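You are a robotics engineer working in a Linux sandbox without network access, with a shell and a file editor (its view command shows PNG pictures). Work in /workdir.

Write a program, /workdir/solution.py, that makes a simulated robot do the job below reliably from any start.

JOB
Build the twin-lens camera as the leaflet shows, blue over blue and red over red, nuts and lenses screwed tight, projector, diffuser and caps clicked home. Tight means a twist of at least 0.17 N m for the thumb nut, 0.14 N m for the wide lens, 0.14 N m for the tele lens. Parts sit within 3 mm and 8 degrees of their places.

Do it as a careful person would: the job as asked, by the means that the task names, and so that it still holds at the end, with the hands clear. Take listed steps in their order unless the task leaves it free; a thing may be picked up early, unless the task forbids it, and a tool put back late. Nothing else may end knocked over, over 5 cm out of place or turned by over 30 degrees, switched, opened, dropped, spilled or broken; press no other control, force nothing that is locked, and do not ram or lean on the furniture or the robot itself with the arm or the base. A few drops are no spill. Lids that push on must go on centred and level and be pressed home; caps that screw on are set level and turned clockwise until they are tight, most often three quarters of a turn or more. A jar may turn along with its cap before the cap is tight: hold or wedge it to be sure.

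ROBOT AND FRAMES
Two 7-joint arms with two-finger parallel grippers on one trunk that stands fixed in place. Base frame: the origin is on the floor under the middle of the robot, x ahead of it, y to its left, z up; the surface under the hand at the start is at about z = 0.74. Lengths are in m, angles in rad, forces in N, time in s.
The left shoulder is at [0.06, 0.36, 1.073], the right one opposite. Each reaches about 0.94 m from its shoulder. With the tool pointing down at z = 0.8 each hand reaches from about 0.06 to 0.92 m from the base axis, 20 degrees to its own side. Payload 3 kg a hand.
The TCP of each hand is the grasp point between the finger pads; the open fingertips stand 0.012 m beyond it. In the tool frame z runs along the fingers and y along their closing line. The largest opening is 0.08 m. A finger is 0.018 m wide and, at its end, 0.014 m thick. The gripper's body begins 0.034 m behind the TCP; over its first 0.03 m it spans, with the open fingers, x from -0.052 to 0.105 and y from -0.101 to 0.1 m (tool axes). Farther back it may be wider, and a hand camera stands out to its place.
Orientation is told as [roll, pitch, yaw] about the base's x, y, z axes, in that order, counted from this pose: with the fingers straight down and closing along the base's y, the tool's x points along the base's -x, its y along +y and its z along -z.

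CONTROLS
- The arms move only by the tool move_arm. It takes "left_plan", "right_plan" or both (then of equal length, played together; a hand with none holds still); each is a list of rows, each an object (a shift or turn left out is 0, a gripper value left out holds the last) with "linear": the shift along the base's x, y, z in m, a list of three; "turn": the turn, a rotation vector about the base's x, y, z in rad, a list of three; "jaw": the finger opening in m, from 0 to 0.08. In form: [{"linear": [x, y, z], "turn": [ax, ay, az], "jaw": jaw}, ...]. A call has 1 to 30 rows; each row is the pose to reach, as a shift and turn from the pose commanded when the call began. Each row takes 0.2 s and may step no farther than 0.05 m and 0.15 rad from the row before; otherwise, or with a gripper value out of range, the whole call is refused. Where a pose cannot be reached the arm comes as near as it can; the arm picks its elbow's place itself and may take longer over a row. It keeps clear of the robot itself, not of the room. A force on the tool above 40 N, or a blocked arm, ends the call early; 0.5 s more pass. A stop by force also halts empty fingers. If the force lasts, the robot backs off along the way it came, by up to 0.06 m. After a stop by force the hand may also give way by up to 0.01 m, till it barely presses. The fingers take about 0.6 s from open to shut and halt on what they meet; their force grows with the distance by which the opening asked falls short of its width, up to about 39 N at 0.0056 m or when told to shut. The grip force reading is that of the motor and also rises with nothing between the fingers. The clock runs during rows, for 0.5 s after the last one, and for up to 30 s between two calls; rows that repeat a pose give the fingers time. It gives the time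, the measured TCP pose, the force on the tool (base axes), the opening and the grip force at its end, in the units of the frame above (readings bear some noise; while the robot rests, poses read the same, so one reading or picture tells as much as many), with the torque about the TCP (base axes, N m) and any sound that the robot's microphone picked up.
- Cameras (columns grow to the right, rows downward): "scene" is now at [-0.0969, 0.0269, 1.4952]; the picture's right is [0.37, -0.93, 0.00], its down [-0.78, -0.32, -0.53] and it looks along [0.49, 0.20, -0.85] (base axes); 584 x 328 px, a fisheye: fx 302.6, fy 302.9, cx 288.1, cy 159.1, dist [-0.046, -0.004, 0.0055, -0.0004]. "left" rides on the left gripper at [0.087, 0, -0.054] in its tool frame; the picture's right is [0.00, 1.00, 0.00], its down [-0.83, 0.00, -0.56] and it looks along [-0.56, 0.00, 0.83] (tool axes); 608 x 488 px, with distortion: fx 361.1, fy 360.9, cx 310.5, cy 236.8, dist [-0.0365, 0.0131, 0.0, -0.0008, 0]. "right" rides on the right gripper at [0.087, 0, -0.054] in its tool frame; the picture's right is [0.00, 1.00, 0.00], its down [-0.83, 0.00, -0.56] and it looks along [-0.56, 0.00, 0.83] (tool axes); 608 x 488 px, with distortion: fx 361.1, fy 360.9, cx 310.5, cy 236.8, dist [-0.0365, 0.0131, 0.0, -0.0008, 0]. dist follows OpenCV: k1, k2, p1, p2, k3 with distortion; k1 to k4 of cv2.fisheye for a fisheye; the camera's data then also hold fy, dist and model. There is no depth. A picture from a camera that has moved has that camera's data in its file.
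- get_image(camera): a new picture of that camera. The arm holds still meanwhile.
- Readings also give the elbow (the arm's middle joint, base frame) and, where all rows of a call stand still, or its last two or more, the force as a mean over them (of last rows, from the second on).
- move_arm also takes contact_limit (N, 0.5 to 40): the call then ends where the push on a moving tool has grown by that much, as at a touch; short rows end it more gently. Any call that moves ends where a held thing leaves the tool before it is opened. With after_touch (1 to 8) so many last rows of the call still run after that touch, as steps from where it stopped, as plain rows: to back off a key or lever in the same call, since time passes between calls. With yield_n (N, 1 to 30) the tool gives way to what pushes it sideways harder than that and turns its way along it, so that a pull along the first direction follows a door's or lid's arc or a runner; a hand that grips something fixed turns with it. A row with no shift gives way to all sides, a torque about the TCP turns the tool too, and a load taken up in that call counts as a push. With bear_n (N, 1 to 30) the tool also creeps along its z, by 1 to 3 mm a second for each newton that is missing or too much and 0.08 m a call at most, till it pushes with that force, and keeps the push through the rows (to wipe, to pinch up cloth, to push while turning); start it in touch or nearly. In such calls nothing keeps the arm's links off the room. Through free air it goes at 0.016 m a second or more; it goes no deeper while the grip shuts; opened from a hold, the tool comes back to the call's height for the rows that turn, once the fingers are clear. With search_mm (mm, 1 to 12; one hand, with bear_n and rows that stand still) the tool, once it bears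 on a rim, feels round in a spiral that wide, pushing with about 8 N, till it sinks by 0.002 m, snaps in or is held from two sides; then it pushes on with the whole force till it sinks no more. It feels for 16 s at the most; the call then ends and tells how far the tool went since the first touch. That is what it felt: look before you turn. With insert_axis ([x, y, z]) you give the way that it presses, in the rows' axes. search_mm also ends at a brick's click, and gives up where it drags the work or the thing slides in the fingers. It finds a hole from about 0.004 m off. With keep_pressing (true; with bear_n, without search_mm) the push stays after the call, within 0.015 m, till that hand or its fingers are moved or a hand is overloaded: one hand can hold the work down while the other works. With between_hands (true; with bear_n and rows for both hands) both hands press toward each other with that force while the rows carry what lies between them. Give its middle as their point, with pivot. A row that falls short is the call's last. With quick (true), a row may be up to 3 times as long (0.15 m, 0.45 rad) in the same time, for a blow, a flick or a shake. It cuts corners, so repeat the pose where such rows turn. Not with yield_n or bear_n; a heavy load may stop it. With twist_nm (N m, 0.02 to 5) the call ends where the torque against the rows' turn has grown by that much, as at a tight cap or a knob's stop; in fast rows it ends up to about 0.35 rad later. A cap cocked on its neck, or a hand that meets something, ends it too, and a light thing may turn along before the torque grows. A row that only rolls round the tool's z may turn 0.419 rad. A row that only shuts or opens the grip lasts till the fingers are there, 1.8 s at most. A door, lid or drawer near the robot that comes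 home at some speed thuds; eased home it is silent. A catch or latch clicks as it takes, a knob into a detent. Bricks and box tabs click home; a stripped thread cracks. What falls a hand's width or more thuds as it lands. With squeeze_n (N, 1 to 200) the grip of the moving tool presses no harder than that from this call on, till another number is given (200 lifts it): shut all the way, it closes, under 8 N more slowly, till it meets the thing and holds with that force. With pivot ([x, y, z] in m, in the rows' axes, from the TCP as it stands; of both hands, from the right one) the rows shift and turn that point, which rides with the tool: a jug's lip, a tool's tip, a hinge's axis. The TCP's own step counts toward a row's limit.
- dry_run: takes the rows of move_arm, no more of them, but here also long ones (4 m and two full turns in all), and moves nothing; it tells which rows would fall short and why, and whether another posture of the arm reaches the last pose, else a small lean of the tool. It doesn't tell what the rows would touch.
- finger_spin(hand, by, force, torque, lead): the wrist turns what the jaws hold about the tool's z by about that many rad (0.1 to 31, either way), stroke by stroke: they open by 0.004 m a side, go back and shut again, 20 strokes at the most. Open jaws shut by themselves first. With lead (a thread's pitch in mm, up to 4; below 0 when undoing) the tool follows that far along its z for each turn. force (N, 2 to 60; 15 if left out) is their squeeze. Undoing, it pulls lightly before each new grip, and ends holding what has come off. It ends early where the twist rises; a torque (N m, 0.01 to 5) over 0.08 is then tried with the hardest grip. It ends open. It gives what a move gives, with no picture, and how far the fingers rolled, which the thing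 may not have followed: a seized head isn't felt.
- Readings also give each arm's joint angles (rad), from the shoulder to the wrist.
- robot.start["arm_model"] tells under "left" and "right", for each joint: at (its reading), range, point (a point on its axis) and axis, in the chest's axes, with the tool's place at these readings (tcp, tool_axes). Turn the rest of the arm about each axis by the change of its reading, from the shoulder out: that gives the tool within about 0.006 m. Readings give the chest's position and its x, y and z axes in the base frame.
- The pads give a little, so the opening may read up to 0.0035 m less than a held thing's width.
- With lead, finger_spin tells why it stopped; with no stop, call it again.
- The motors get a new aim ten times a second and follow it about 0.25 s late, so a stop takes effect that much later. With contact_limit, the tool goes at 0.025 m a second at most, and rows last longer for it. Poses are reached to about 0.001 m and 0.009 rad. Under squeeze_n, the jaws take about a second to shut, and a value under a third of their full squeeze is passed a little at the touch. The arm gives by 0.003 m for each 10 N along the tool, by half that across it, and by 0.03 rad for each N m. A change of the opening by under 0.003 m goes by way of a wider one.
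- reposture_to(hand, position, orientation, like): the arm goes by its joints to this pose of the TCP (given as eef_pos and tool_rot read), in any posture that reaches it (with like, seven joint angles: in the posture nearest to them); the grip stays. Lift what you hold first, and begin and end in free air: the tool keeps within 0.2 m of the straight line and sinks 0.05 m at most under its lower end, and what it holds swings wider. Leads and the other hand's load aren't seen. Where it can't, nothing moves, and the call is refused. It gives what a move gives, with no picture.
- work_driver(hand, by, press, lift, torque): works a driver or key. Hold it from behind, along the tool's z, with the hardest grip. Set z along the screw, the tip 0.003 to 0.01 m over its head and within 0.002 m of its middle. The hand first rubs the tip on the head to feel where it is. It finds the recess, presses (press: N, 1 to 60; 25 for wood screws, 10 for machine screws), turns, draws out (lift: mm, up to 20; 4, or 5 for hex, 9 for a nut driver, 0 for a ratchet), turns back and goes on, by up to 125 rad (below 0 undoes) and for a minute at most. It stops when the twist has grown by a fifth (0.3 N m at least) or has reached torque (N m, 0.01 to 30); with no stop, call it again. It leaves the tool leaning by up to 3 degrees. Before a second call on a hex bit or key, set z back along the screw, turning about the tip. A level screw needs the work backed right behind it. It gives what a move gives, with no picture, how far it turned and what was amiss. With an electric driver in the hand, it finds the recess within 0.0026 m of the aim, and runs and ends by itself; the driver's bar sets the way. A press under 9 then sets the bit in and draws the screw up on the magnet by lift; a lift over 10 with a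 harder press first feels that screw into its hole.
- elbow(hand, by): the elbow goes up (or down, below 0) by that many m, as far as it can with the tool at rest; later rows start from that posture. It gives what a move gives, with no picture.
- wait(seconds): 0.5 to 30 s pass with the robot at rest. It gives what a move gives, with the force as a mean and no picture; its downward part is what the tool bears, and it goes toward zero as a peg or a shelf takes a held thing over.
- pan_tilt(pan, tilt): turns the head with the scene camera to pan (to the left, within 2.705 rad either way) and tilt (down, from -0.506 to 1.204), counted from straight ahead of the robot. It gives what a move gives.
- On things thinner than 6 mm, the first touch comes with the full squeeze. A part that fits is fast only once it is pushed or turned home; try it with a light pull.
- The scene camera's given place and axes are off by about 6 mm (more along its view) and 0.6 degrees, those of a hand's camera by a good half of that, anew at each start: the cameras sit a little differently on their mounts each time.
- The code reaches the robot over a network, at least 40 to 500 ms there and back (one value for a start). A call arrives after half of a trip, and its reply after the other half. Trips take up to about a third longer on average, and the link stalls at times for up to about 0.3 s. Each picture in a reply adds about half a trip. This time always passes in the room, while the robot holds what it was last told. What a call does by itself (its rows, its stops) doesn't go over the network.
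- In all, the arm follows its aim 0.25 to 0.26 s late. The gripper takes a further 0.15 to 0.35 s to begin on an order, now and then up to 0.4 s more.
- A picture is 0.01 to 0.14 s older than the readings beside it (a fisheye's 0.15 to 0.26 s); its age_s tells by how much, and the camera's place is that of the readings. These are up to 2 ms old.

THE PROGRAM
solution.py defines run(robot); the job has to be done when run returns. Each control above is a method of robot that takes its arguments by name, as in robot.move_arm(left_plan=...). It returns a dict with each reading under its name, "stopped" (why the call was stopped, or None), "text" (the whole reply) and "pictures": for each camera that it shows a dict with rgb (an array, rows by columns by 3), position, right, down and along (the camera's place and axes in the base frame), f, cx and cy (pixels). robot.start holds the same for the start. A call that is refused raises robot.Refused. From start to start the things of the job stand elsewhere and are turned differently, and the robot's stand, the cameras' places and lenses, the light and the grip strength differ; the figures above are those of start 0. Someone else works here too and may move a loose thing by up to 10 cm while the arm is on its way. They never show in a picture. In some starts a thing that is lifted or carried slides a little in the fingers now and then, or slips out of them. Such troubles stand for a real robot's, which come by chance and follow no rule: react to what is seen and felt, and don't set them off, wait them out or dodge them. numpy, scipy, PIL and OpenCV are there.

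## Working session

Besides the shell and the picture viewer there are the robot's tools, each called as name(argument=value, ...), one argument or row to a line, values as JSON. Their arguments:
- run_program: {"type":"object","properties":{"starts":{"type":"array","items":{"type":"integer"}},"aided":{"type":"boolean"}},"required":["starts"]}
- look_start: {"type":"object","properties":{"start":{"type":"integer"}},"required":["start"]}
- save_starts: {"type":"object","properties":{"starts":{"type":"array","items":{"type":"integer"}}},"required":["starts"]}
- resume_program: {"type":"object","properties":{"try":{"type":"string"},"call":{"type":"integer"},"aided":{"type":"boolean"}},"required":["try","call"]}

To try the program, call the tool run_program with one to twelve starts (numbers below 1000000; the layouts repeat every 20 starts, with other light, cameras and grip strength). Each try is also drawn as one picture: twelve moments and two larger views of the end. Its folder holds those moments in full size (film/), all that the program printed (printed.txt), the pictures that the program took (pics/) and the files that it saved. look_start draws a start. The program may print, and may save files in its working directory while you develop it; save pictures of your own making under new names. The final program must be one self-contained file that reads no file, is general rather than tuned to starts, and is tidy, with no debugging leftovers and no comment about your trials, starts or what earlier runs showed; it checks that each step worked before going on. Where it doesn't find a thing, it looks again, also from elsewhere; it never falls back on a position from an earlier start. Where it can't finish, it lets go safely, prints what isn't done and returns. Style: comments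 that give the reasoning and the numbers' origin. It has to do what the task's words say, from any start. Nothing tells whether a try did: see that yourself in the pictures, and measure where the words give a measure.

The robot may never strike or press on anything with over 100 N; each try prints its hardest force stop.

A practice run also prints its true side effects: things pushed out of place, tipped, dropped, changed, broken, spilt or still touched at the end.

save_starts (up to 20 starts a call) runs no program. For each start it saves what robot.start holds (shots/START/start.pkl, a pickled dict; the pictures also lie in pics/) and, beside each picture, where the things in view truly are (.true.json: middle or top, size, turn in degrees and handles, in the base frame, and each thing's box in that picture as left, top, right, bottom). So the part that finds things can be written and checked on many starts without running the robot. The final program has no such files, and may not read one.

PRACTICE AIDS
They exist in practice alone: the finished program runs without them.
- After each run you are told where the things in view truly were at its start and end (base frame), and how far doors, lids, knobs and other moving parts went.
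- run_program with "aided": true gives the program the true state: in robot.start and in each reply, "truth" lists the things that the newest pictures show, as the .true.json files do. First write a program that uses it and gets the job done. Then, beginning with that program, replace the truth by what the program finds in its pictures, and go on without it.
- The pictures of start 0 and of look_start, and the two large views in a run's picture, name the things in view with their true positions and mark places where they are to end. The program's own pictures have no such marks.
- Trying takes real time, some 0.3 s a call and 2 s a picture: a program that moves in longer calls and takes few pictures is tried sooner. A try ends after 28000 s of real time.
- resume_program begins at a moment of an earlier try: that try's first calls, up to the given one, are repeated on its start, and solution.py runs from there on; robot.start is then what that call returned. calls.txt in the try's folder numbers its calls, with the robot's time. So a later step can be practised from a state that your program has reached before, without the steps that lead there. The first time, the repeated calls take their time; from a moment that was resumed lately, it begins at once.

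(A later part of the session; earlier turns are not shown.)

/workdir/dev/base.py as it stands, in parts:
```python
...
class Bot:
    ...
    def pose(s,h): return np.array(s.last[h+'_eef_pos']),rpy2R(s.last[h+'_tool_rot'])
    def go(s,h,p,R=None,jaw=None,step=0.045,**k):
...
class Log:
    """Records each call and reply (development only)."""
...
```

run_program(
  starts=[0],
)

```text
start 0: the program ran to its end; ended at 105 s after 72 calls; force stops 0; side effects: none; picture: runs/004_start0/film.png
truly, at the start (base frame, m): camera base middle [0.451, 0.345, 0.771], turned -79.0 degrees; sensor board middle [0.389, 0.515, 0.747], turned 156.0 degrees; filter cell middle [0.673, 0.369, 0.747], turned 92.0 degrees; light baffle middle [0.473, 0.534, 0.751], turned -146.0 degrees; spacer middle [0.642, -0.172, 0.755], turned 45.0 degrees; sensor board middle [0.674, 0.262, 0.747], turned -57.0 degrees; light baffle middle [0.55, 0.546, 0.751], turned 112.0 degrees; spacer middle [0.499, 0.101, 0.755], turned 10.0 degrees; front plate middle [0.655, 0.513, 0.759], turned -88.0 degrees; thumb nut middle [0.548, 0.029, 0.747], turned -106.0 degrees; thumb nut middle [0.583, -0.062, 0.747], turned -129.0 degrees; dot projector middle [0.691, -0.233, 0.753], turned 89.0 degrees; diffuser middle [0.612, 0.235, 0.749], turned 86.0 degrees; wide lens middle [0.701, -0.045, 0.76], turned 91.0 degrees; lens cap middle [0.49, -0.211, 0.746], turned -66.0 degrees; tele lens middle [0.478, -0.009, 0.77], turned 12.0 degrees
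truly, at the end (base frame, m): camera base middle [0.451, 0.345, 0.771], turned -79.0 degrees; filter cell middle [0.673, 0.369, 0.747], turned 92.0 degrees; light baffle middle [0.473, 0.534, 0.751], turned -146.0 degrees; spacer middle [0.642, -0.172, 0.755], turned 45.0 degrees; sensor board middle [0.674, 0.262, 0.747], turned -57.0 degrees; light baffle middle [0.55, 0.546, 0.751], turned 112.0 degrees; spacer middle [0.499, 0.101, 0.755], turned 10.0 degrees; front plate middle [0.655, 0.513, 0.759], turned -88.0 degrees; thumb nut middle [0.548, 0.029, 0.747], turned -106.0 degrees; thumb nut middle [0.583, -0.062, 0.747], turned -129.0 degrees; dot projector middle [0.691, -0.233, 0.753], turned 89.0 degrees; diffuser middle [0.612, 0.235, 0.749], turned 86.0 degrees; wide lens middle [0.701, -0.045, 0.76], turned 91.0 degrees; lens cap middle [0.49, -0.211, 0.746], turned -66.0 degrees; tele lens middle [0.478, -0.009, 0.77], turned 12.0 degrees; lens cap middle [0.363, 0.001, 0.746], turned -135.0 degrees
4763 0.3505 0.8716] [0.0, 0.452, 0.19] cmd err [0.0002 0.0007 0.0002] cam in tool [ 0.0881  0.0006 -0.0527] [-5.619e-01  5.000e-04  8.272e-01] [1.7e-03 1.0e+00 6.0e-04]
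base [0.4548 0.3461 0.8379] [0.0, 0.099, 0.189] cmd err [-0.001   0.0002 -0.0003] cam in tool [ 0.0879  0.0005 -0.0535] [-0.5619  0.0019  0.8272] [ 0.001   1.     -0.0016]
base [0.4312 0.362  0.8715] [0.002, -0.002, -0.698] cmd err [-0.0003  0.0006  0.0001] cam in tool [ 0.088  -0.0008 -0.0529] [-0.5617  0.0013  0.8273] [ 2.0e-04  1.0e+00 -1.3e-03]
base [0.4719 0.3277 0.8721] [0.002, 0.45, -0.698] cmd err [ 0.0014 -0.0009  0.0007] cam in tool [ 0.0876 -0.0008 -0.0529] [-5.615e-01  8.000e-04  8.274e-01] [ 2.e-04  1.e+00 -8.e-04]
base [0.4545 0.3425 0.8401] [-0.005, 0.101, -0.702] cmd err [-0.0002  0.0006  0.0019] cam in tool [ 0.0879 -0.0006 -0.053 ] [-5.609e-01  7.000e-04  8.279e-01] [ 3.e-04  1.e+00 -6.e-04]
base [0.4489 0.3703 0.8712] [0.0, 0.002, -1.503] cmd err [-0.0003 -0.0001 -0.0002] cam in tool [ 0.0869 -0.0013 -0.0531] [-5.620e-01  5.000e-04  8.272e-01] [ 1.e-04  1.e+00 -6.e-04]
base [0.4525 0.3204 0.8703] [0.001, 0.454, -1.501] cmd err [-0.0003  0.0009 -0.0011] cam in tool [ 0.0868 -0.0015 -0.0531] [-0.5623  0.0011  0.827 ] [ 1.0000e-04  1.0001e+00 -1.2000e-03]
base [0.4518 0.3407 0.8369] [0.0, 0.098, -1.496] cmd err [ 0.0005  0.0006 -0.0013] cam in tool [ 0.0871 -0.0016 -0.0533] [-5.617e-01 -3.000e-04  8.273e-01] [7.0000e-04 1.0001e+00 1.0000e-03]
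base [0.4956 0.337  0.8878] [-0.002, 0.004, 0.188] cmd err [ 0.0006 -0.0011 -0.0001] cam in tool [ 0.0879  0.0005 -0.0532] [-0.5634  0.0022  0.8262] [ 0.002   1.     -0.0013]
base [0.3363 0.3339 0.8857] [0.0, -0.002, 0.19] cmd err [ 0.0013 -0.0042 -0.0022] cam in tool [ 0.0881  0.0007 -0.0534] [-0.5625  0.001   0.8268] [ 7.e-04  1.e+00 -6.e-04]
base [0.414  0.4168 0.8867] [0.0, -0.002, 0.19] cmd err [-0.001  -0.0013 -0.0012] cam in tool [ 0.088   0.0003 -0.0532] [-5.625e-01  8.000e-04  8.268e-01] [ 6.e-04  1.e+00 -6.e-04]
base [0.4165 0.257  0.887 ] [0.0, -0.002, 0.19] cmd err [ 0.0015 -0.0011 -0.0009] cam in tool [ 0.0883  0.0007 -0.0534] [-0.5625  0.0009  0.8269] [ 6.e-04  1.e+00 -6.e-04]
shut [0.5508 0.1999 0.95  ] [0.002, 0.002, 0.005] cmd err [ 0.0008 -0.0001  0.    ] cam in tool [ 0.0881  0.     -0.0533] [-0.5616  0.0017  0.8274] [ 7.0e-04  1.0e+00 -1.7e-03]
30 [0.5508 0.1999 0.95  ] [0.002, 0.003, 0.005] cmd err [ 0.0008 -0.0001  0.    ] cam in tool [ 0.0882  0.     -0.0532] [-0.5624  0.0017  0.8268] [ 6.0e-04  1.0e+00 -1.7e-03]
```

```bash
cd /workdir; cat runs/004_start0/printed.txt | cut -c1-140; cat > dev/util.py <<'E'
import pickle, numpy as np, cv2, glob
def readlog(d):
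    if not d.startswith('/'): d=sorted(glob.glob('/workdir/runs/'+d+'*'))[0]
    out=[]
    with open(d+'/log.pkl','rb') as f:
        while True:
            try: out.append(pickle.load(f))
            except EOFError: break
    return out
def up(i,k): return cv2.resize(i,None,fx=k,fy=k,interpolation=cv2.INTER_CUBIC)
def gam(i,g=0.7): return (255*(i/255.)**g).astype(np.uint8)
def save(name,rgb): cv2.imwrite('/tmp/'+name+'.png',np.ascontiguousarray(rgb[...,::-1]))
def grid(ims,n):
    ims=list(ims)
    while len(ims)%n: ims.append(np.zeros_like(ims[0]))
    return np.vstack([np.hstack(ims[k:k+n]) for k in range(0,len(ims),n)])
E
python3 - <<'E'
import sys; sys.path.insert(0,'dev')
from util import *
L=readlog('004')
P=[e['pictures']['left']['rgb'][::-1,::-1] for n,nm,k,e in L if nm=='get_image']
save('a',np.vstack([gam(up(P[-2][:200,150:450],3),0.5),gam(up(P[-1][:200,150:450],3),0.5)]))
print([ (nm,k.keys()) for n,nm,k,e in L if e['pictures']][:5])
print(L[-1][3]['text'],L[-2][3]['text'])
E
```

```text
base [0.4253 0.3393 0.8704] [0.0, 0.0, 0.189] cmd err [-0.0007 -0.0009 -0.001 ] cam in tool [ 0.0881  0.0006 -0.0533] [-5.626e-01  4.000e-04
base [0.4758 0.3499 0.8718] [0.002, 0.448, 0.192] cmd err [-0.0003  0.0001  0.0004] cam in tool [ 0.0875  0.0007 -0.0532] [-0.5618  0.      
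base [0.4562 0.3456 0.8364] [0.003, 0.103, 0.192] cmd err [ 0.0004 -0.0003 -0.0018] cam in tool [ 0.0878  0.0007 -0.0531] [-0.5628  0.0012  
base [0.4385 0.3233 0.8713] [0.0, 0.002, 0.998] cmd err [ 0.0013 -0.0003 -0.0001] cam in tool [ 0.0873  0.0011 -0.0532] [-5.631e-01  3.000e-
base [0.4657 0.3664 0.8705] [0.0, 0.452, 1.0] cmd err [ 0.0009 -0.0001 -0.0009] cam in tool [ 0.087   0.0013 -0.0532] [-0.5623  0.0015  0.82
base [0.4553 0.3484 0.8375] [-0.002, 0.099, 1.0] cmd err [ 0.0017 -0.0007 -0.0007] cam in tool [ 0.0874  0.0012 -0.0534] [-0.5617  0.0016  0
base [0.4558 0.3196 0.8728] [-0.002, -0.004, 1.8] cmd err [-0.001  -0.0006  0.0014] cam in tool [ 0.0861  0.0015 -0.0533] [-5.633e-01 -2.000
base [0.4459 0.37   0.872 ] [0.0, 0.45, 1.804] cmd err [0.0007 0.0001 0.0006] cam in tool [ 0.0861  0.0017 -0.0537] [-5.623e-01 -3.000e-04  
base [0.4501 0.3493 0.8389] [-0.002, 0.1, 1.802] cmd err [ 0.0002 -0.0004  0.0007] cam in tool [ 0.086   0.0014 -0.0537] [-5.634e-01  4.000e
base [0.4267 0.3412 0.8706] [-0.004, 0.002, 0.19] cmd err [ 0.0007  0.001  -0.0008] cam in tool [ 0.0883  0.0002 -0.0537] [-0.5621  0.0019  
base [0.4763 0.3505 0.8716] [0.0, 0.452, 0.19] cmd err [0.0002 0.0007 0.0002] cam in tool [ 0.0881  0.0006 -0.0527] [-5.619e-01  5.000e-04  
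base [0.4548 0.3461 0.8379] [0.0, 0.099, 0.189] cmd err [-0.001   0.0002 -0.0003] cam in tool [ 0.0879  0.0005 -0.0535] [-0.5619  0.0019  0.
base [0.4312 0.362  0.8715] [0.002, -0.002, -0.698] cmd err [-0.0003  0.0006  0.0001] cam in tool [ 0.088  -0.0008 -0.0529] [-0.5617  0.0013
base [0.4719 0.3277 0.8721] [0.002, 0.45, -0.698] cmd err [ 0.0014 -0.0009  0.0007] cam in tool [ 0.0876 -0.0008 -0.0529] [-5.615e-01  8.000
base [0.4545 0.3425 0.8401] [-0.005, 0.101, -0.702] cmd err [-0.0002  0.0006  0.0019] cam in tool [ 0.0879 -0.0006 -0.053 ] [-5.609e-01  7.0
base [0.4489 0.3703 0.8712] [0.0, 0.002, -1.503] cmd err [-0.0003 -0.0001 -0.0002] cam in tool [ 0.0869 -0.0013 -0.0531] [-5.620e-01  5.000e
base [0.4525 0.3204 0.8703] [0.001, 0.454, -1.501] cmd err [-0.0003  0.0009 -0.0011] cam in tool [ 0.0868 -0.0015 -0.0531] [-0.5623  0.0011 
base [0.4518 0.3407 0.8369] [0.0, 0.098, -1.496] cmd err [ 0.0005  0.0006 -0.0013] cam in tool [ 0.0871 -0.0016 -0.0533] [-5.617e-01 -3.000e
base [0.4956 0.337  0.8878] [-0.002, 0.004, 0.188] cmd err [ 0.0006 -0.0011 -0.0001] cam in tool [ 0.0879  0.0005 -0.0532] [-0.5634  0.0022 
base [0.3363 0.3339 0.8857] [0.0, -0.002, 0.19] cmd err [ 0.0013 -0.0042 -0.0022] cam in tool [ 0.0881  0.0007 -0.0534] [-0.5625  0.001   0.
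base [0.414  0.4168 0.8867] [0.0, -0.002, 0.19] cmd err [-0.001  -0.0013 -0.0012] cam in tool [ 0.088   0.0003 -0.0532] [-5.625e-01  8.000e-
base [0.4165 0.257  0.887 ] [0.0, -0.002, 0.19] cmd err [ 0.0015 -0.0011 -0.0009] cam in tool [ 0.0883  0.0007 -0.0534] [-0.5625  0.0009  0.
shut [0.5508 0.1999 0.95  ] [0.002, 0.002, 0.005] cmd err [ 0.0008 -0.0001  0.    ] cam in tool [ 0.0881  0.     -0.0533] [-0.5616  0.0017  
30 [0.5508 0.1999 0.95  ] [0.002, 0.003, 0.005] cmd err [ 0.0008 -0.0001  0.    ] cam in tool [ 0.0882  0.     -0.0532] [-0.5624  0.0017  0.
[('get_image', dict_keys(['camera'])), ('get_image', dict_keys(['camera'])), ('get_image', dict_keys(['camera'])), ('get_image', dict_keys(['camera'])), ('get_image', dict_keys(['camera']))]
taken time_s: 104.3
left_eef_pos: [0.5508, 0.1999, 0.95]
left_tool_rot: [0.002, 0.003, 0.005]
left_ft_force: [-0.2, -0.1, -0.4]
left_mean force: [-0.03, -0.04, -0.05]
left_moment: [0.02, -0.04, -0.01]
left_opening: 0.0302
left_grasp_force: 0.1
left_joint angles: [2.094, -0.419, -1.754, 2.285, -0.557, 0.86, 0.716]
left_elbow: [0.2019, 0.445, 1.3572]
right_eef_pos: [0.5192, -0.1016, 0.9952]
right_tool_rot: [0.0, 0.0, 0.0]
right_ft_force: [-0.4, 0.3, -0.3]
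right_mean force: [0.22, 0.1, 0.04]
right_moment: [0.02, -0.02, -0.02]
right_opening: 0.0803
right_grasp_force: 0.0
right_joint angles: [0.435, 0.031, 0.079, 2.239, -0.003, 0.871, 0.515]
right_elbow: [0.1416, -0.3143, 1.3884]
chest position: [0.0001, -0.0, 1.073]
chest axes: [[1.0, 0.0, 0.0], [0.0, 1.0, 0.0], [0.0, 0.0, 1.0]]
head pan, tilt: [0.382, 1.009]
```

View /tmp/a.png

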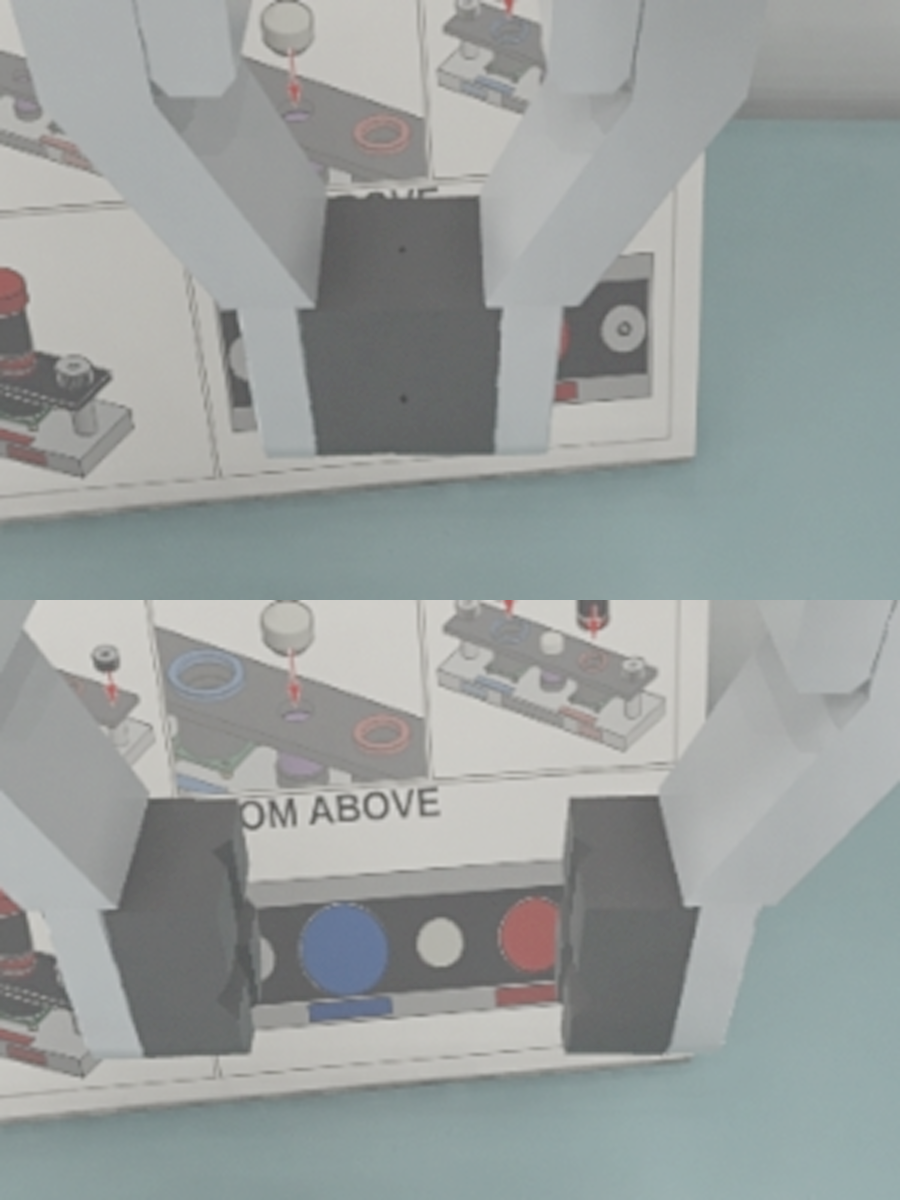

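```bash
cd /workdir; cat > dev/cam.py <<'E'
import numpy as np, cv2, json
from scipy.spatial.transform import Rotation as Rot
R0=np.diag([-1.,1.,-1.])
def rz(a): return np.array([[np.cos(a),-np.sin(a),0],[np.sin(a),np.cos(a),0],[0,0,1]])
class V:
    def __init__(s,p):
        s.rgb=p['rgb']; s.c=np.array(p['position'],float)
        s.R=Rot.from_matrix(np.array([p['right'],p['down'],p['along']]).T).as_matrix()
        s.f=np.array([p['f'],p['fy']]); s.pp=np.array([p['cx'],p['cy']]); s.d=np.array(p['dist'])
    def proj(s,P,c=None,R=None):
        q=(P-(s.c if c is None else c))@(s.R if R is None else R); x,y=q[...,0]/q[...,2],q[...,1]/q[...,2]
        r=x*x+y*y; k1,k2,p1,p2,k3=s.d; g=1+r*(k1+r*(k2+r*k3))
        return np.stack([x*g+2*p1*x*y+p2*(r+2*x*x),y*g+p1*(r+2*y*y)+2*p2*x*y],-1)*s.f+s.pp
    def ray(s,px):
        K=np.array([[s.f[0],0,s.pp[0]],[0,s.f[1],s.pp[1]],[0,0,1]])
        u=cv2.undistortPoints(np.array(px,float).reshape(-1,1,2),K,s.d).reshape(-1,2)
        return np.c_[u,np.ones(len(u))]@s.R.T
    def rect(s,o,yaw,w,h,res):
        X,Y=np.meshgrid(np.arange(-w,w,res),-np.arange(-h,h,res))
        P=np.stack([X,Y,0*X],-1)@rz(yaw).T+o
        u=s.proj(P).astype(np.float32)
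        return cv2.remap(s.rgb,u[...,0],u[...,1],cv2.INTER_CUBIC)
def loadpic(f):
    p=json.load(open(f[:-4]+'.json')); p['rgb']=cv2.imread(f)[...,::-1].copy(); return V(p)
E
python3 - <<'E'
import sys; sys.path.insert(0,'dev')
from util import *; from cam import *
L=readlog('004')
Vs=[V(e['pictures']['left']) for n,nm,k,e in L if nm=='get_image']
out=[]
for k in (1,0,7):
    im=gam(Vs[k].rect(np.array([0.451,0.345,0.754]),np.radians(-79),0.13,0.045,0.0002))
    for x in range(50,1300,50): im[::4,x]=(0,255,0) if x!=650 else (255,255,0)
    for y in range(25,450,50): im[y,::4]=(0,255,0) if y!=225 else (255,255,0)
    out.append(im)
save('a',np.vstack(out))
E
```

```text
(no output)
```

View /tmp/a.png

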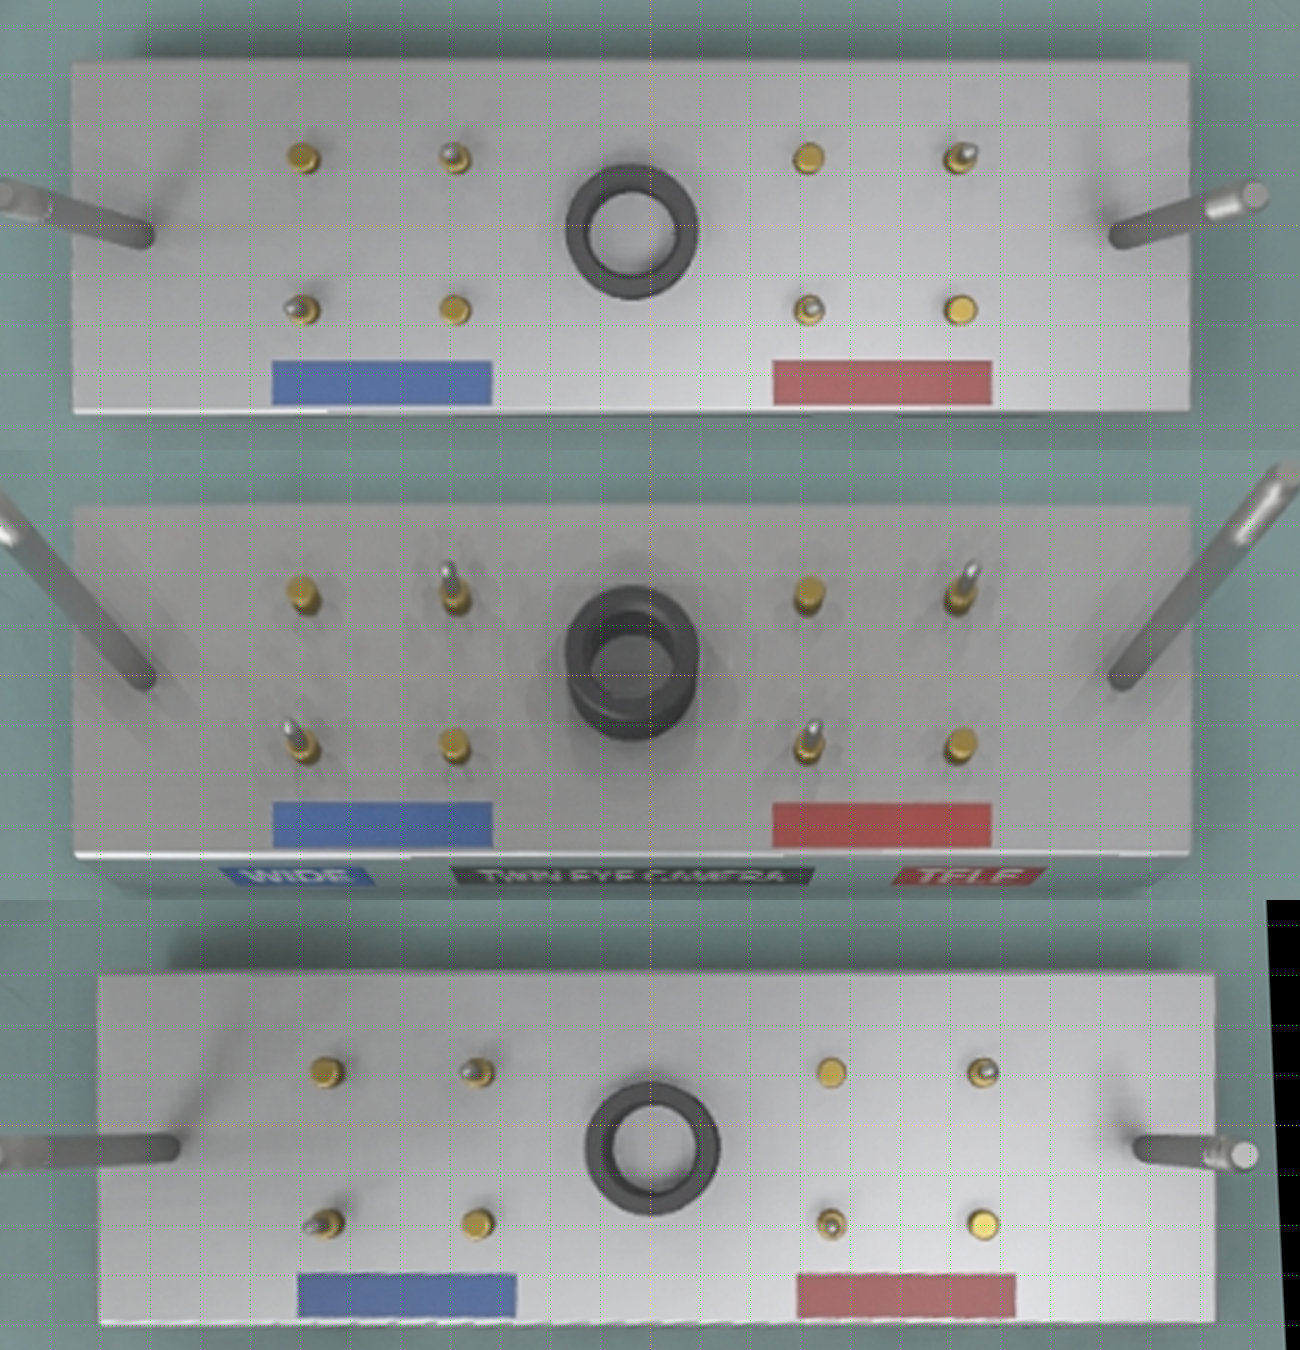

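```bash
cd /workdir; cat > dev/ba.py <<'E'
import sys; sys.path.insert(0,'/workdir/dev')
from util import *; from cam import *
from scipy.optimize import least_squares
from scipy.ndimage import map_coordinates, gaussian_filter1d
def measure(v,u,n,w):
    t=np.arange(-w-1.5,w+1.51,0.25)
    pts=(u[:,None]+n[:,None]*t[None,:,None]).astype(np.float32)
    if not hasattr(v,'img'): v.img=v.rgb.astype(np.float32)
    pr=np.stack([map_coordinates(v.img[...,c],[pts[...,1],pts[...,0]],order=1) for c in range(3)],-1)
    g=np.linalg.norm(gaussian_filter1d(pr,2.5,axis=1,order=1),axis=2)*4
    k=np.argmax(g[:,6:-6],1)+6; i=np.arange(len(u))
    a,b,c=g[i,k-2],g[i,k],g[i,k+2]
    d=t[k]+0.5*np.clip(0.5*(a-c)/np.minimum(a-2*b+c,-1e-6),-1,1)
    ok=(u[:,0]>8)&(u[:,0]<600)&(u[:,1]>8)&(u[:,1]<335)&(b>6)&(k>6)&(k<len(t)-7)
    return u+n*d[:,None],ok
def rectp(cx,cy,w,h,z,n=(12,4)):
    P=[];N=[]
    for s in(-1,1):
        for t in np.linspace(-1,1,n[0]): P.append([cx+t*(w-.0015),cy+s*h,z]);N.append([1,0,0])
        for t in np.linspace(-1,1,n[1]): P.append([cx+s*w,cy+t*(h-.0015),z]);N.append([0,1,0])
    return np.array(P),np.array(N,float)
def model(g):
    A=[rectp(s*0.05,g[0],g[1],g[2],0) for s in(-1,1)]
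    P,T=rectp(0,0,g[3],g[4],g[5],(24,8))
    m=P[:,1]>-g[4]+1e-6
    A.append((P[m],T[m]))
    return np.vstack([a[0] for a in A]),np.vstack([a[1] for a in A])
def loadviews(run,h='left'):
    L=readlog(run); Vs=[]
    for n,nm,k,e in L:
        if nm=='get_image':
            v=V(e['pictures'][h]); v.tp=np.array(last[h+'_eef_pos']); v.tR=Rot.from_euler('xyz',last[h+'_tool_rot']).as_matrix()@R0; v.q=last[h+'_joint angles']; Vs.append(v)
        else: last=e
    return Vs
RC=np.array([[0,1,0],[-0.827,0,-0.5622],[-0.5622,0,0.827]]).T; RC=Rot.from_matrix(RC).as_matrix()
if __name__=='__main__':
  Vs=loadviews('004')[:22]
  for mode in('cam','tcp','cam+intr'):
    def campose(v,x):
        if mode!='tcp': c,R=v.c,v.R
        else: c,R=v.tp+v.tR@[0.087,0,-0.054],v.tR@RC
        return c+R@x[4:7],R@Rot.from_rotvec(x[7:10]).as_matrix()
    def pj(v,x,P):
        W=P@(Rot.from_rotvec([x[16],x[17],0]).as_matrix()@rz(x[3])).T+x[:3]; u=v.proj(W,*campose(v,x))
        if mode=='cam+intr': u=(u-v.pp)*(1+x[18])+v.pp+x[19:21]*361
        return u
    x=np.r_[0.450,0.343,0.754,np.radians(-79),np.zeros(6),-0.0295,0.022,0.0045,0.112,0.035,0,0,0,0,0,0]
    # start: patch centroids
    def cent(v):
        f=v.rgb.astype(float); out=[]
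        for s,m in((-1,f[...,2]-f[...,0]>45),(1,f[...,0]-f[...,1]>35)):
            u=v.proj(np.array([s*.05,-.0295,0])@rz(x[3]).T+x[:3]); n,lab,st,ce=cv2.connectedComponentsWithStats(m.astype(np.uint8))
            d=np.linalg.norm(ce-u,axis=1)+1e3*(st[:,4]<300); out.append(ce[np.argmin(d)])
        return np.array(out)
    C=[cent(v) for v in Vs]; Pc=np.array([[-.05,-.0295,0],[.05,-.0295,0]])
    x[:10]=least_squares(lambda y:np.concatenate([(pj(v,np.r_[y,x[10:]],Pc)-c).ravel() for v,c in zip(Vs,C)]),x[:10],loss='cauchy',f_scale=2).x
    for w in(3,2,1.5):
        P,T=model(x[10:16]); M=[]
        for v in Vs:
            u=pj(v,x,P); t=pj(v,x,P+T*1e-4)-u; n=np.c_[t[:,1],-t[:,0]]/np.linalg.norm(t,axis=1)[:,None]
            m,ok=measure(v,u,n,w); M.append((m,n,ok))
        def res(x,cat=True):
            P,T=model(x[10:16]); r=[((pj(v,x,P)-m)*n).sum(1)[ok] for v,(m,n,ok) in zip(Vs,M)]
            return np.concatenate(r+[x[18:]*1e-3]) if cat else r
        x=least_squares(res,x,loss='cauchy',f_scale=0.4,x_scale=1e-3).x
    np.set_printoptions(precision=2,suppress=True,linewidth=200)
    print(mode,x*1000,np.degrees(x[3])); print(np.array([np.median(abs(r))*1.48 for r in res(x,False)]))
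    per=[]
    for v,(m,n,ok) in zip(Vs,M):
        P,T=model(x[10:16])
        s=least_squares(lambda y:((pj(v,np.r_[y,x[4:]],P)-m)*n).sum(1)[ok],x[:4],loss='cauchy',f_scale=0.3,x_scale=1e-3)
        per.append(np.r_[(s.x-x[:4])*1000,np.median(abs(s.fun))*1.48])
    print(np.array(per).T); np.save('/tmp/x_%s.npy'%mode,x)
E
python3 dev/ba.py
```

```text
Traceback (most recent call last):
  File "/workdir/dev/ba.py", line 65, in <module>
    x=least_squares(res,x,loss='cauchy',f_scale=0.4,x_scale=1e-3).x
      ~~~~~~~~~~~~~^^^^^^^^^^^^^^^^^^^^^^^^^^^^^^^^^^^^^^^^^^^^^^
  File "/workdir/dev/ba.py", line 63, in res
    P,T=model(x[10:16]); r=[((pj(v,x,P)-m)*n).sum(1)[ok] for v,(m,n,ok) in zip(Vs,M)]
                              ~~~~~~~~~^~
ValueError: operands could not be broadcast together with shapes (66,2) (104,2) 
```

```bash
cd /workdir; sed -i 's/m=P\[:,1\]>-g\[4\]+1e-6/m=np.arange(len(P))>=24/' dev/ba.py; time python3 dev/ba.py
```

```text
cam [  387.81   333.34   757.58 -1385.72    -2.64     0.55    -3.81    -5.63    -3.66     6.66    33.5     21.99     4.55   112.5     98.68    -0.97     2.49    -3.66     0.       0.       0.  ] -79.39564485518324
[0.27 0.71 0.13 0.41 0.27 0.52 0.19 0.29 0.34 0.26 0.58 0.3  0.34 0.19 0.17 0.48 0.24 0.26 0.39 0.24 0.15 0.32]
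[[ 0.09  0.29  0.02  0.05  0.01  0.17  0.02 -0.04 -0.03 -0.27 -0.22 -0.13  0.03  0.04  0.05  0.18 -0.01 -0.07  0.09 -0.34  0.05 -0.39]
 [ 0.11  0.08 -0.01 -0.18  0.1  -0.16  0.09 -0.01 -0.04 -0.19 -0.04  0.08  0.08 -0.09 -0.03  0.02  0.04 -0.05  0.2  -0.03 -0.18 -0.21]
 [ 0.05 -0.24  0.06  0.13 -0.89 -0.14  0.08 -0.39  0.29  0.37 -0.43  0.04 -0.3  -0.07 -0.07 -0.05  0.09 -0.01 -0.23  0.42 -0.07  0.4 ]
 [-1.21 -0.52 -0.23 -0.86 -0.21 -0.2   0.09 -1.06 -0.44 -0.27  0.11  0.1   0.55  0.96  0.33 -2.13  0.04 -1.42  0.09  1.37 -0.12  1.88]
 [ 0.13  0.3   0.11  0.24  0.2   0.18  0.16  0.28  0.2   0.17  0.26  0.19  0.17  0.19  0.13  0.23  0.22  0.18  0.24  0.17  0.1   0.22]]
tcp [  170.12   291.95   750.36 -1385.76    -2.89     0.9     -3.05    -4.24    -2.16     6.45   256.66    21.97     4.52   112.54   321.75    -2.59     6.55   -28.15     0.       0.       0.  ] -79.39802881628273
[0.37 0.21 0.32 0.28 0.26 1.01 0.2  0.43 0.23 0.22 0.34 0.47 0.47 0.23 0.45 0.28 0.45 0.37 0.45 0.14 0.14 0.18]
[[ 0.12  0.   -0.07 -0.19 -0.    0.37  0.1   0.   -0.    0.04 -0.   -0.08  0.18  0.03  0.13 -0.06 -0.11  0.09 -0.22 -0.03  0.03 -0.03]
 [ 0.38 -0.07 -0.27  0.04  0.15  0.11 -0.3   0.47  0.17  0.19  0.42 -0.15 -0.35 -0.33 -0.55  0.19 -0.13  0.    0.26 -0.2   0.15 -0.53]
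 [-0.03 -0.42  0.05  0.12 -0.85 -0.14  0.07 -0.27  0.18 -0.01 -0.36 -0.15  0.22  0.05  0.39  0.23  0.43  0.14 -0.04 -0.03 -0.06  0.22]
 [-0.9   0.43  0.01  0.12 -0.36  0.4   1.37 -1.19 -1.   -0.55 -1.58  0.18  1.    1.4   0.99 -0.87  1.12 -1.17 -1.05  0.57 -0.35  1.64]
 [ 0.13  0.15  0.1   0.23  0.22  0.17  0.14  0.16  0.15  0.13  0.25  0.17  0.14  0.14  0.15  0.18  0.16  0.11  0.2   0.12  0.11  0.2 ]]
cam+intr [  405.19   336.61   757.07 -1385.89    -2.7      0.46    -3.68    -2.5     -5.27     6.84    15.84    21.99     4.53   112.45    80.94    -3.31     8.75   -39.03    -0.      -2.03    -3.67] -79.40558349351694
[0.32 0.95 0.15 0.37 0.35 0.52 0.14 0.23 0.27 0.29 0.48 0.23 0.36 0.13 0.12 0.49 0.2  0.25 0.43 0.1  0.18 0.28]
[[ 0.15  0.34  0.05  0.02  0.03  0.17  0.   -0.03 -0.02 -0.26 -0.19 -0.11  0.1   0.05  0.05  0.21 -0.01 -0.07  0.04  0.15  0.01 -0.09]
 [ 0.1   0.09 -0.03 -0.22  0.1  -0.19  0.08 -0.02 -0.05 -0.2  -0.02  0.07  0.06 -0.05 -0.01 -0.04  0.06 -0.06  0.19  0.08 -0.19  0.06]
 [-0.02 -0.44 -0.02  0.2  -0.92 -0.12  0.14 -0.37  0.32  0.34 -0.66 -0.02 -0.38 -0.06 -0.07 -0.06  0.18  0.01 -0.02 -0.08  0.02  0.  ]
 [-1.17 -0.64 -0.39 -0.97 -0.35 -0.63  0.06 -0.41 -0.59 -0.09 -0.25 -0.08  0.67  0.98  0.61 -1.66  0.25 -1.05 -0.68  1.13 -0.36  1.58]
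 [ 0.12  0.28  0.11  0.24  0.2   0.2   0.15  0.2   0.14  0.12  0.23  0.2   0.17  0.15  0.16  0.17  0.16  0.1   0.2   0.1   0.12  0.25]]
real	0m5.063s
user	0m9.270s
sys	0m0.120s
```

```bash
cd /workdir; sed -i 's/r+\[x\[18:\]\*1e-3\]/r+[x[18:]*1e-3,[(x[10]+0.0295)*1e5]]/' dev/ba.py; python3 dev/ba.py | grep -E '^(cam|tcp)'; cat > /tmp/t.py <<'E'
import sys; sys.path.insert(0,'/workdir/dev')
from ba import *
np.set_printoptions(precision=2,suppress=True,linewidth=200)
x=np.load('/tmp/x_cam.npy'); Vs=loadviews('004')[:22]
for v in Vs: v.c,v.R=v.c+v.R@x[4:7],v.R@Rot.from_rotvec(x[7:10]).as_matrix()
o=x[:3];Rb=rz(x[3])
# side-on rectification through features: vertical plane y=const
def side(v,y0,x0,x1,z0,z1,res):
    X,Z=np.meshgrid(np.arange(x0,x1,res),np.arange(z1,z0,-res))
    P=np.stack([X,0*X+y0,Z],-1)@Rb.T+o; u=v.proj(P).astype(np.float32)
    im=gam(cv2.remap(v.rgb,u[...,0],u[...,1],cv2.INTER_CUBIC))
    for k in np.arange(np.ceil(x0/.005),x1/.005): im[::4,min(im.shape[1]-1,int(round((k*.005-x0)/res)))]=(0,255,0) if k%2 else (255,255,0)
    for k in np.arange(np.ceil(z0/.005),z1/.005): im[int(round((z1-k*.005)/res)),::4]=(0,255,0) if k%2 else (255,255,0)
    return im
def tri(Vs,f):
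    A=0;b=0
    for v,u in zip(Vs,f):
        d=v.ray(u)[0]; d/=np.linalg.norm(d); M=np.eye(3)-np.outer(d,d); A=A+M; b=b+M@v.c
    return np.linalg.solve(A,b)
ims=[]
for k in (0,1,6,15):
    ims.append(np.hstack([gam(Vs[k].rect(o+Rb@[px,py,pz],x[3],w,w,w/120)) for px,py,pz,w in[(0.097,0,0.046,0.008),(-0.097,0,0.046,0.008),(0.065,0.015,0.003,0.008),(0.065,-0.015,0.003,0.008),(0.065,0.015,0.011,0.008),(0,0,0.008,0.016)]]))
im=np.vstack(ims); im[120::240,::4]=(0,255,0); im[::4,120::240]=(0,255,0)
save('a',im)
E
python3 /tmp/t.py
```

```text
cam [  449.73   344.94   757.91 -1385.52    -2.66     0.55    -3.75    -5.42    -3.57     6.59   -29.5     21.99     4.54   112.54    35.65    -1.26     3.6     -8.38     0.       0.       0.  ] -79.38433750586559
tcp [  451.29   344.57   758.05 -1385.56    -2.84     0.97    -3.1     -3.91    -2.41     6.19   -29.5     21.98     4.53   112.61    35.62    -1.29     2.9     -8.59     0.       0.       0.  ] -79.38697703832241
cam+intr [  449.75   344.95   757.91 -1385.65    -2.76     0.46    -3.56    -0.94    -5.23     6.72   -29.5     21.99     4.55   112.45    35.64    -1.19     3.07    -7.42    -0.29    -2.35    -5.17] -79.39186012148825
```

View /tmp/a.png

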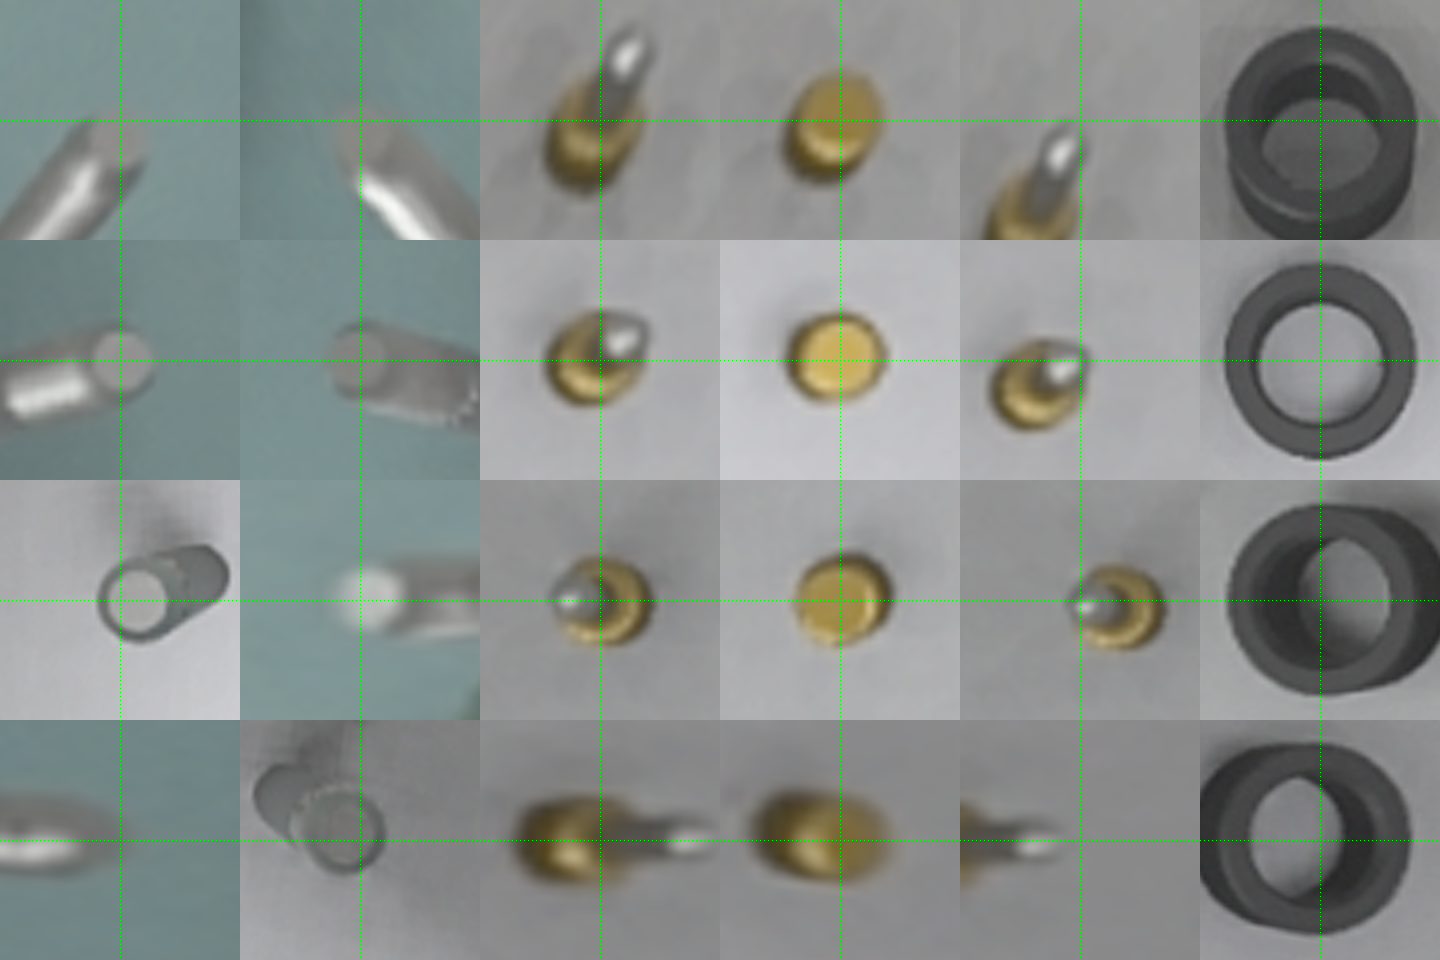

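```bash
cd /workdir; cat dev/base.py > solution.py; cat >> solution.py <<'E'
def run(robot):
    robot=Log(robot)
    b=Bot(robot); np.set_printoptions(precision=2,suppress=True,linewidth=200)
    h='left'; I=np.eye(3)
    def err(tag,tp):
        p,R=b.pose(h); print(tag,'t',b.last['time_s'],(p-tp)*1000,Rot.from_matrix(R@b.cmd[h][1].T).as_rotvec()*1000)
    def wait(t): b.last=robot.wait(seconds=t); return b.last
    for tp in([0.5,0.3,0.87],[0.6,0.1,0.85],[0.4,0.4,0.86]):
        tp=np.array(tp)
        b.go(h,tp,I); err('arrive',tp)
        wait(0.5); err(' wait',tp); wait(1); err(' wait',tp)
        for k in range(4):
            b.go(h,b.cmd[h][0]+tp-b.pose(h)[0]); err(' fix',tp)
        for k in range(4):
            b.go(h,b.cmd[h][0]+[0,0,-0.005]); err(' down',tp+[0,0,-0.005*(k+1)])
        for k in range(4):
            b.go(h,b.cmd[h][0]+[0.0003,0,0]); err(' +.3',tp+[0,0,-0.02])
    def st(tag):
        r=b.last; print(tag,r['time_s'],r[h+'_eef_pos'],r[h+'_ft_force'],r[h+'_opening'],r[h+'_grasp_force'],r['stopped'])
    def tr(nm,p):
        r=robot.get_image(camera=h); print('   ',[t for t in r['truth']['things'] if t['name']==nm and np.hypot(*(np.array(t['centre'][:2])-p))<0.03] if isinstance(r['truth'],dict) else [t for t in r['truth'] if t['name']==nm and np.hypot(*(np.array(t['centre'][:2])-p))<0.03])
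    for h,nm,p,z,dx in [('left','spacer',[0.499,0.101],0.767,0.003),('left','diffuser',[0.612,0.235],0.757,0.003),('left','light baffle',[0.55,0.546],0.758,0.003),('left','filter cell',[0.673,0.369],0.757,0),('left','sensor board',[0.674,0.262],0.756,0),
        ('left','thumb nut',[0.548,0.029],0.756,0),('right','dot projector',[0.691,-0.233],0.763,0),('right','wide lens',[0.701,-0.045],0.775,0),('right','tele lens',[0.478,-0.009],0.795,0),('right','lens cap',[0.49,-0.211],0.755,0),('right','lens cap',[0.363,0.001],0.755,0)]:
        if nm=='dot projector': b.go('left',[0.5,0.4,1.0],I)
        p=np.array(p); q=p+[dx,0]
        b.go(h,[*q,0.87],I,jaw=0.06); b.go(h,[*q,z+0.01]); b.go(h,[*q,z]); st(nm); tr(nm,p)
        b.go(h,[*q,z],jaw=0.0,squeeze_n=15); st(' shut'); wait(0.5); st(' shut')
        b.go(h,[*q,z+0.06]); wait(1); st(' up'); print(b.last[h+'_mean force']); tr(nm,p)
        b.go(h,[*q,z+0.004]); b.go(h,[*q,z-0.003],contact_limit=3,step=0.002); st(' touch')
        b.go(h,b.cmd[h][0],jaw=0.06); st(' open')
        b.go(h,[*q,0.87])
E
```

```text
(no output)
```

run_program(
  starts=[0],
  aided=true,
)

```text
start 0: the program ran to its end; ended at 291 s after 189 calls; force stops 1, the hardest at 40 N; side effects: none; picture: runs/005_start0/film.png
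truly, at the start (base frame, m): camera base middle [0.451, 0.345, 0.771], turned -79.0 degrees; sensor board middle [0.389, 0.515, 0.747], turned 156.0 degrees; filter cell middle [0.673, 0.369, 0.747], turned 92.0 degrees; light baffle middle [0.473, 0.534, 0.751], turned -146.0 degrees; spacer middle [0.642, -0.172, 0.755], turned 45.0 degrees; sensor board middle [0.674, 0.262, 0.747], turned -57.0 degrees; light baffle middle [0.55, 0.546, 0.751], turned 112.0 degrees; spacer middle [0.499, 0.101, 0.755], turned 10.0 degrees; front plate middle [0.655, 0.513, 0.759], turned -88.0 degrees; thumb nut middle [0.548, 0.029, 0.747], turned -106.0 degrees; thumb nut middle [0.583, -0.062, 0.747], turned -129.0 degrees; dot projector middle [0.691, -0.233, 0.753], turned 89.0 degrees; diffuser middle [0.612, 0.235, 0.749], turned 86.0 degrees; wide lens middle [0.701, -0.045, 0.76], turned 91.0 degrees; lens cap middle [0.49, -0.211, 0.746], turned -66.0 degrees; tele lens middle [0.478, -0.009, 0.77], turned 12.0 degrees
truly, at the end (base frame, m): camera base middle [0.451, 0.345, 0.771], turned -79.0 degrees; sensor board middle [0.389, 0.515, 0.747], turned 156.0 degrees; light baffle middle [0.473, 0.534, 0.751], turned -146.0 degrees; spacer middle [0.642, -0.172, 0.755], turned 45.0 degrees; sensor board middle [0.672, 0.263, 0.747], turned -56.0 degrees; light baffle middle [0.551, 0.545, 0.751], turned 112.0 degrees; spacer middle [0.499, 0.1, 0.755], turned 8.0 degrees; front plate middle [0.658, 0.51, 0.759], turned -92.0 degrees; thumb nut middle [0.54, 0.049, 0.747], turned -105.0 degrees; thumb nut middle [0.583, -0.062, 0.747], turned -129.0 degrees; diffuser middle [0.615, 0.236, 0.749], turned 86.0 degrees; wide lens middle [0.702, -0.045, 0.76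], turned 91.0 degrees; lens cap middle [0.49, -0.212, 0.746], turned -66.0 degrees; tele lens middle [0.479, -0.009, 0.77], turned 12.0 degrees; lens cap middle [0.363, 0.002, 0.746], turned -135.0 degrees; plate rest middle [0.655, 0.544, 0.747], turned -89.0 degrees
mmanded pose now lies on the row's line, as far along as the tool got
 touch 248.0 [0.4801, -0.009, 0.7956] [-0.4, 0.1, 0.3] 0.0304 14.8 stopped in row 4 (right hand): the force on the tool changed by as much as was asked; the commanded pose now lies on the row's line, as far along as the tool got
 open 249.6 [0.4801, -0.009, 0.7956] [1.3, 1.0, -0.3] 0.0602 0.1 None
lens cap 255.8 [0.4897, -0.2135, 0.7536] [0.3, 0.1, -1.3] 0.0602 0.0 None
    [{'name': 'lens cap', 'centre': [0.49, -0.211, 0.746], 'size': [0.046, 0.046, 0.012], 'yaw': -66.0, 'tilt': 0, 'foot_top_z': [0.74, 0.752]}]
 shut 258.8 [0.4896, -0.2136, 0.7538] [-0.6, 0.0, -0.1] 0.046 15.7 None
 shut 260.3 [0.4896, -0.2136, 0.7538] [-0.4, 0.2, 0.2] 0.046 15.6 None
 up 263.8 [0.49, -0.2107, 0.813] [0.7, -0.6, -0.2] 0.046 15.3 None
[-0.14, -0.08, 0.21]
    [{'name': 'lens cap', 'centre': [0.491, -0.211, 0.805], 'size': [0.046, 0.046, 0.012], 'yaw': -66.0, 'tilt': 0, 'foot_top_z': [0.799, 0.811]}]
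stopped stopped in row 4 (right hand): the force on the tool changed by as much as was asked; the commanded pose now lies on the row's line, as far along as the tool got
 touch 267.8 [0.4891, -0.2126, 0.7536] [0.2, 0.2, -0.1] 0.046 16.0 stopped in row 4 (right hand): the force on the tool changed by as much as was asked; the commanded pose now lies on the row's line, as far along as the tool got
 open 269.4 [0.4891, -0.2126, 0.7536] [0.0, -0.1, 0.0] 0.0599 0.0 None
lens cap 275.9 [0.3636, 0.0004, 0.7572] [-0.7, 0.8, 0.1] 0.0599 0.0 None
    [{'name': 'lens cap', 'centre': [0.363, 0.001, 0.746], 'size': [0.037, 0.037, 0.012], 'yaw': -135.0, 'tilt': 0, 'foot_top_z': [0.74, 0.752]}]
 shut 279.4 [0.3635, 0.0005, 0.757] [0.2, 1.0, 0.0] 0.0365 14.1 None
 shut 280.8 [0.3635, 0.0005, 0.757] [0.7, 0.5, 0.3] 0.0365 14.9 None
 up 284.2 [0.3625, -0.0003, 0.8158] [0.0, -0.2, 0.9] 0.0365 14.3 None
[-0.13, 0.35, -0.17]
    [{'name': 'lens cap', 'centre': [0.362, 0.0, 0.805], 'size': [0.037, 0.037, 0.012], 'yaw': -135.0, 'tilt': 0, 'foot_top_z': [0.799, 0.811]}]
stopped stopped in row 3 (right hand): the force on the tool changed by as much as was asked; the commanded pose now lies on the row's line, as far along as the tool got
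 touch 287.9 [0.3636, 0.0019, 0.7568] [0.4, -0.5, 0.0] 0.0365 14.8 stopped in row 3 (right hand): the force on the tool changed by as much as was asked; the commanded pose now lies on the row's line, as far along as the tool got
 open 289.3 [0.3636, 0.0019, 0.7568] [-1.0, -0.5, -0.6] 0.0596 0.0 None
```

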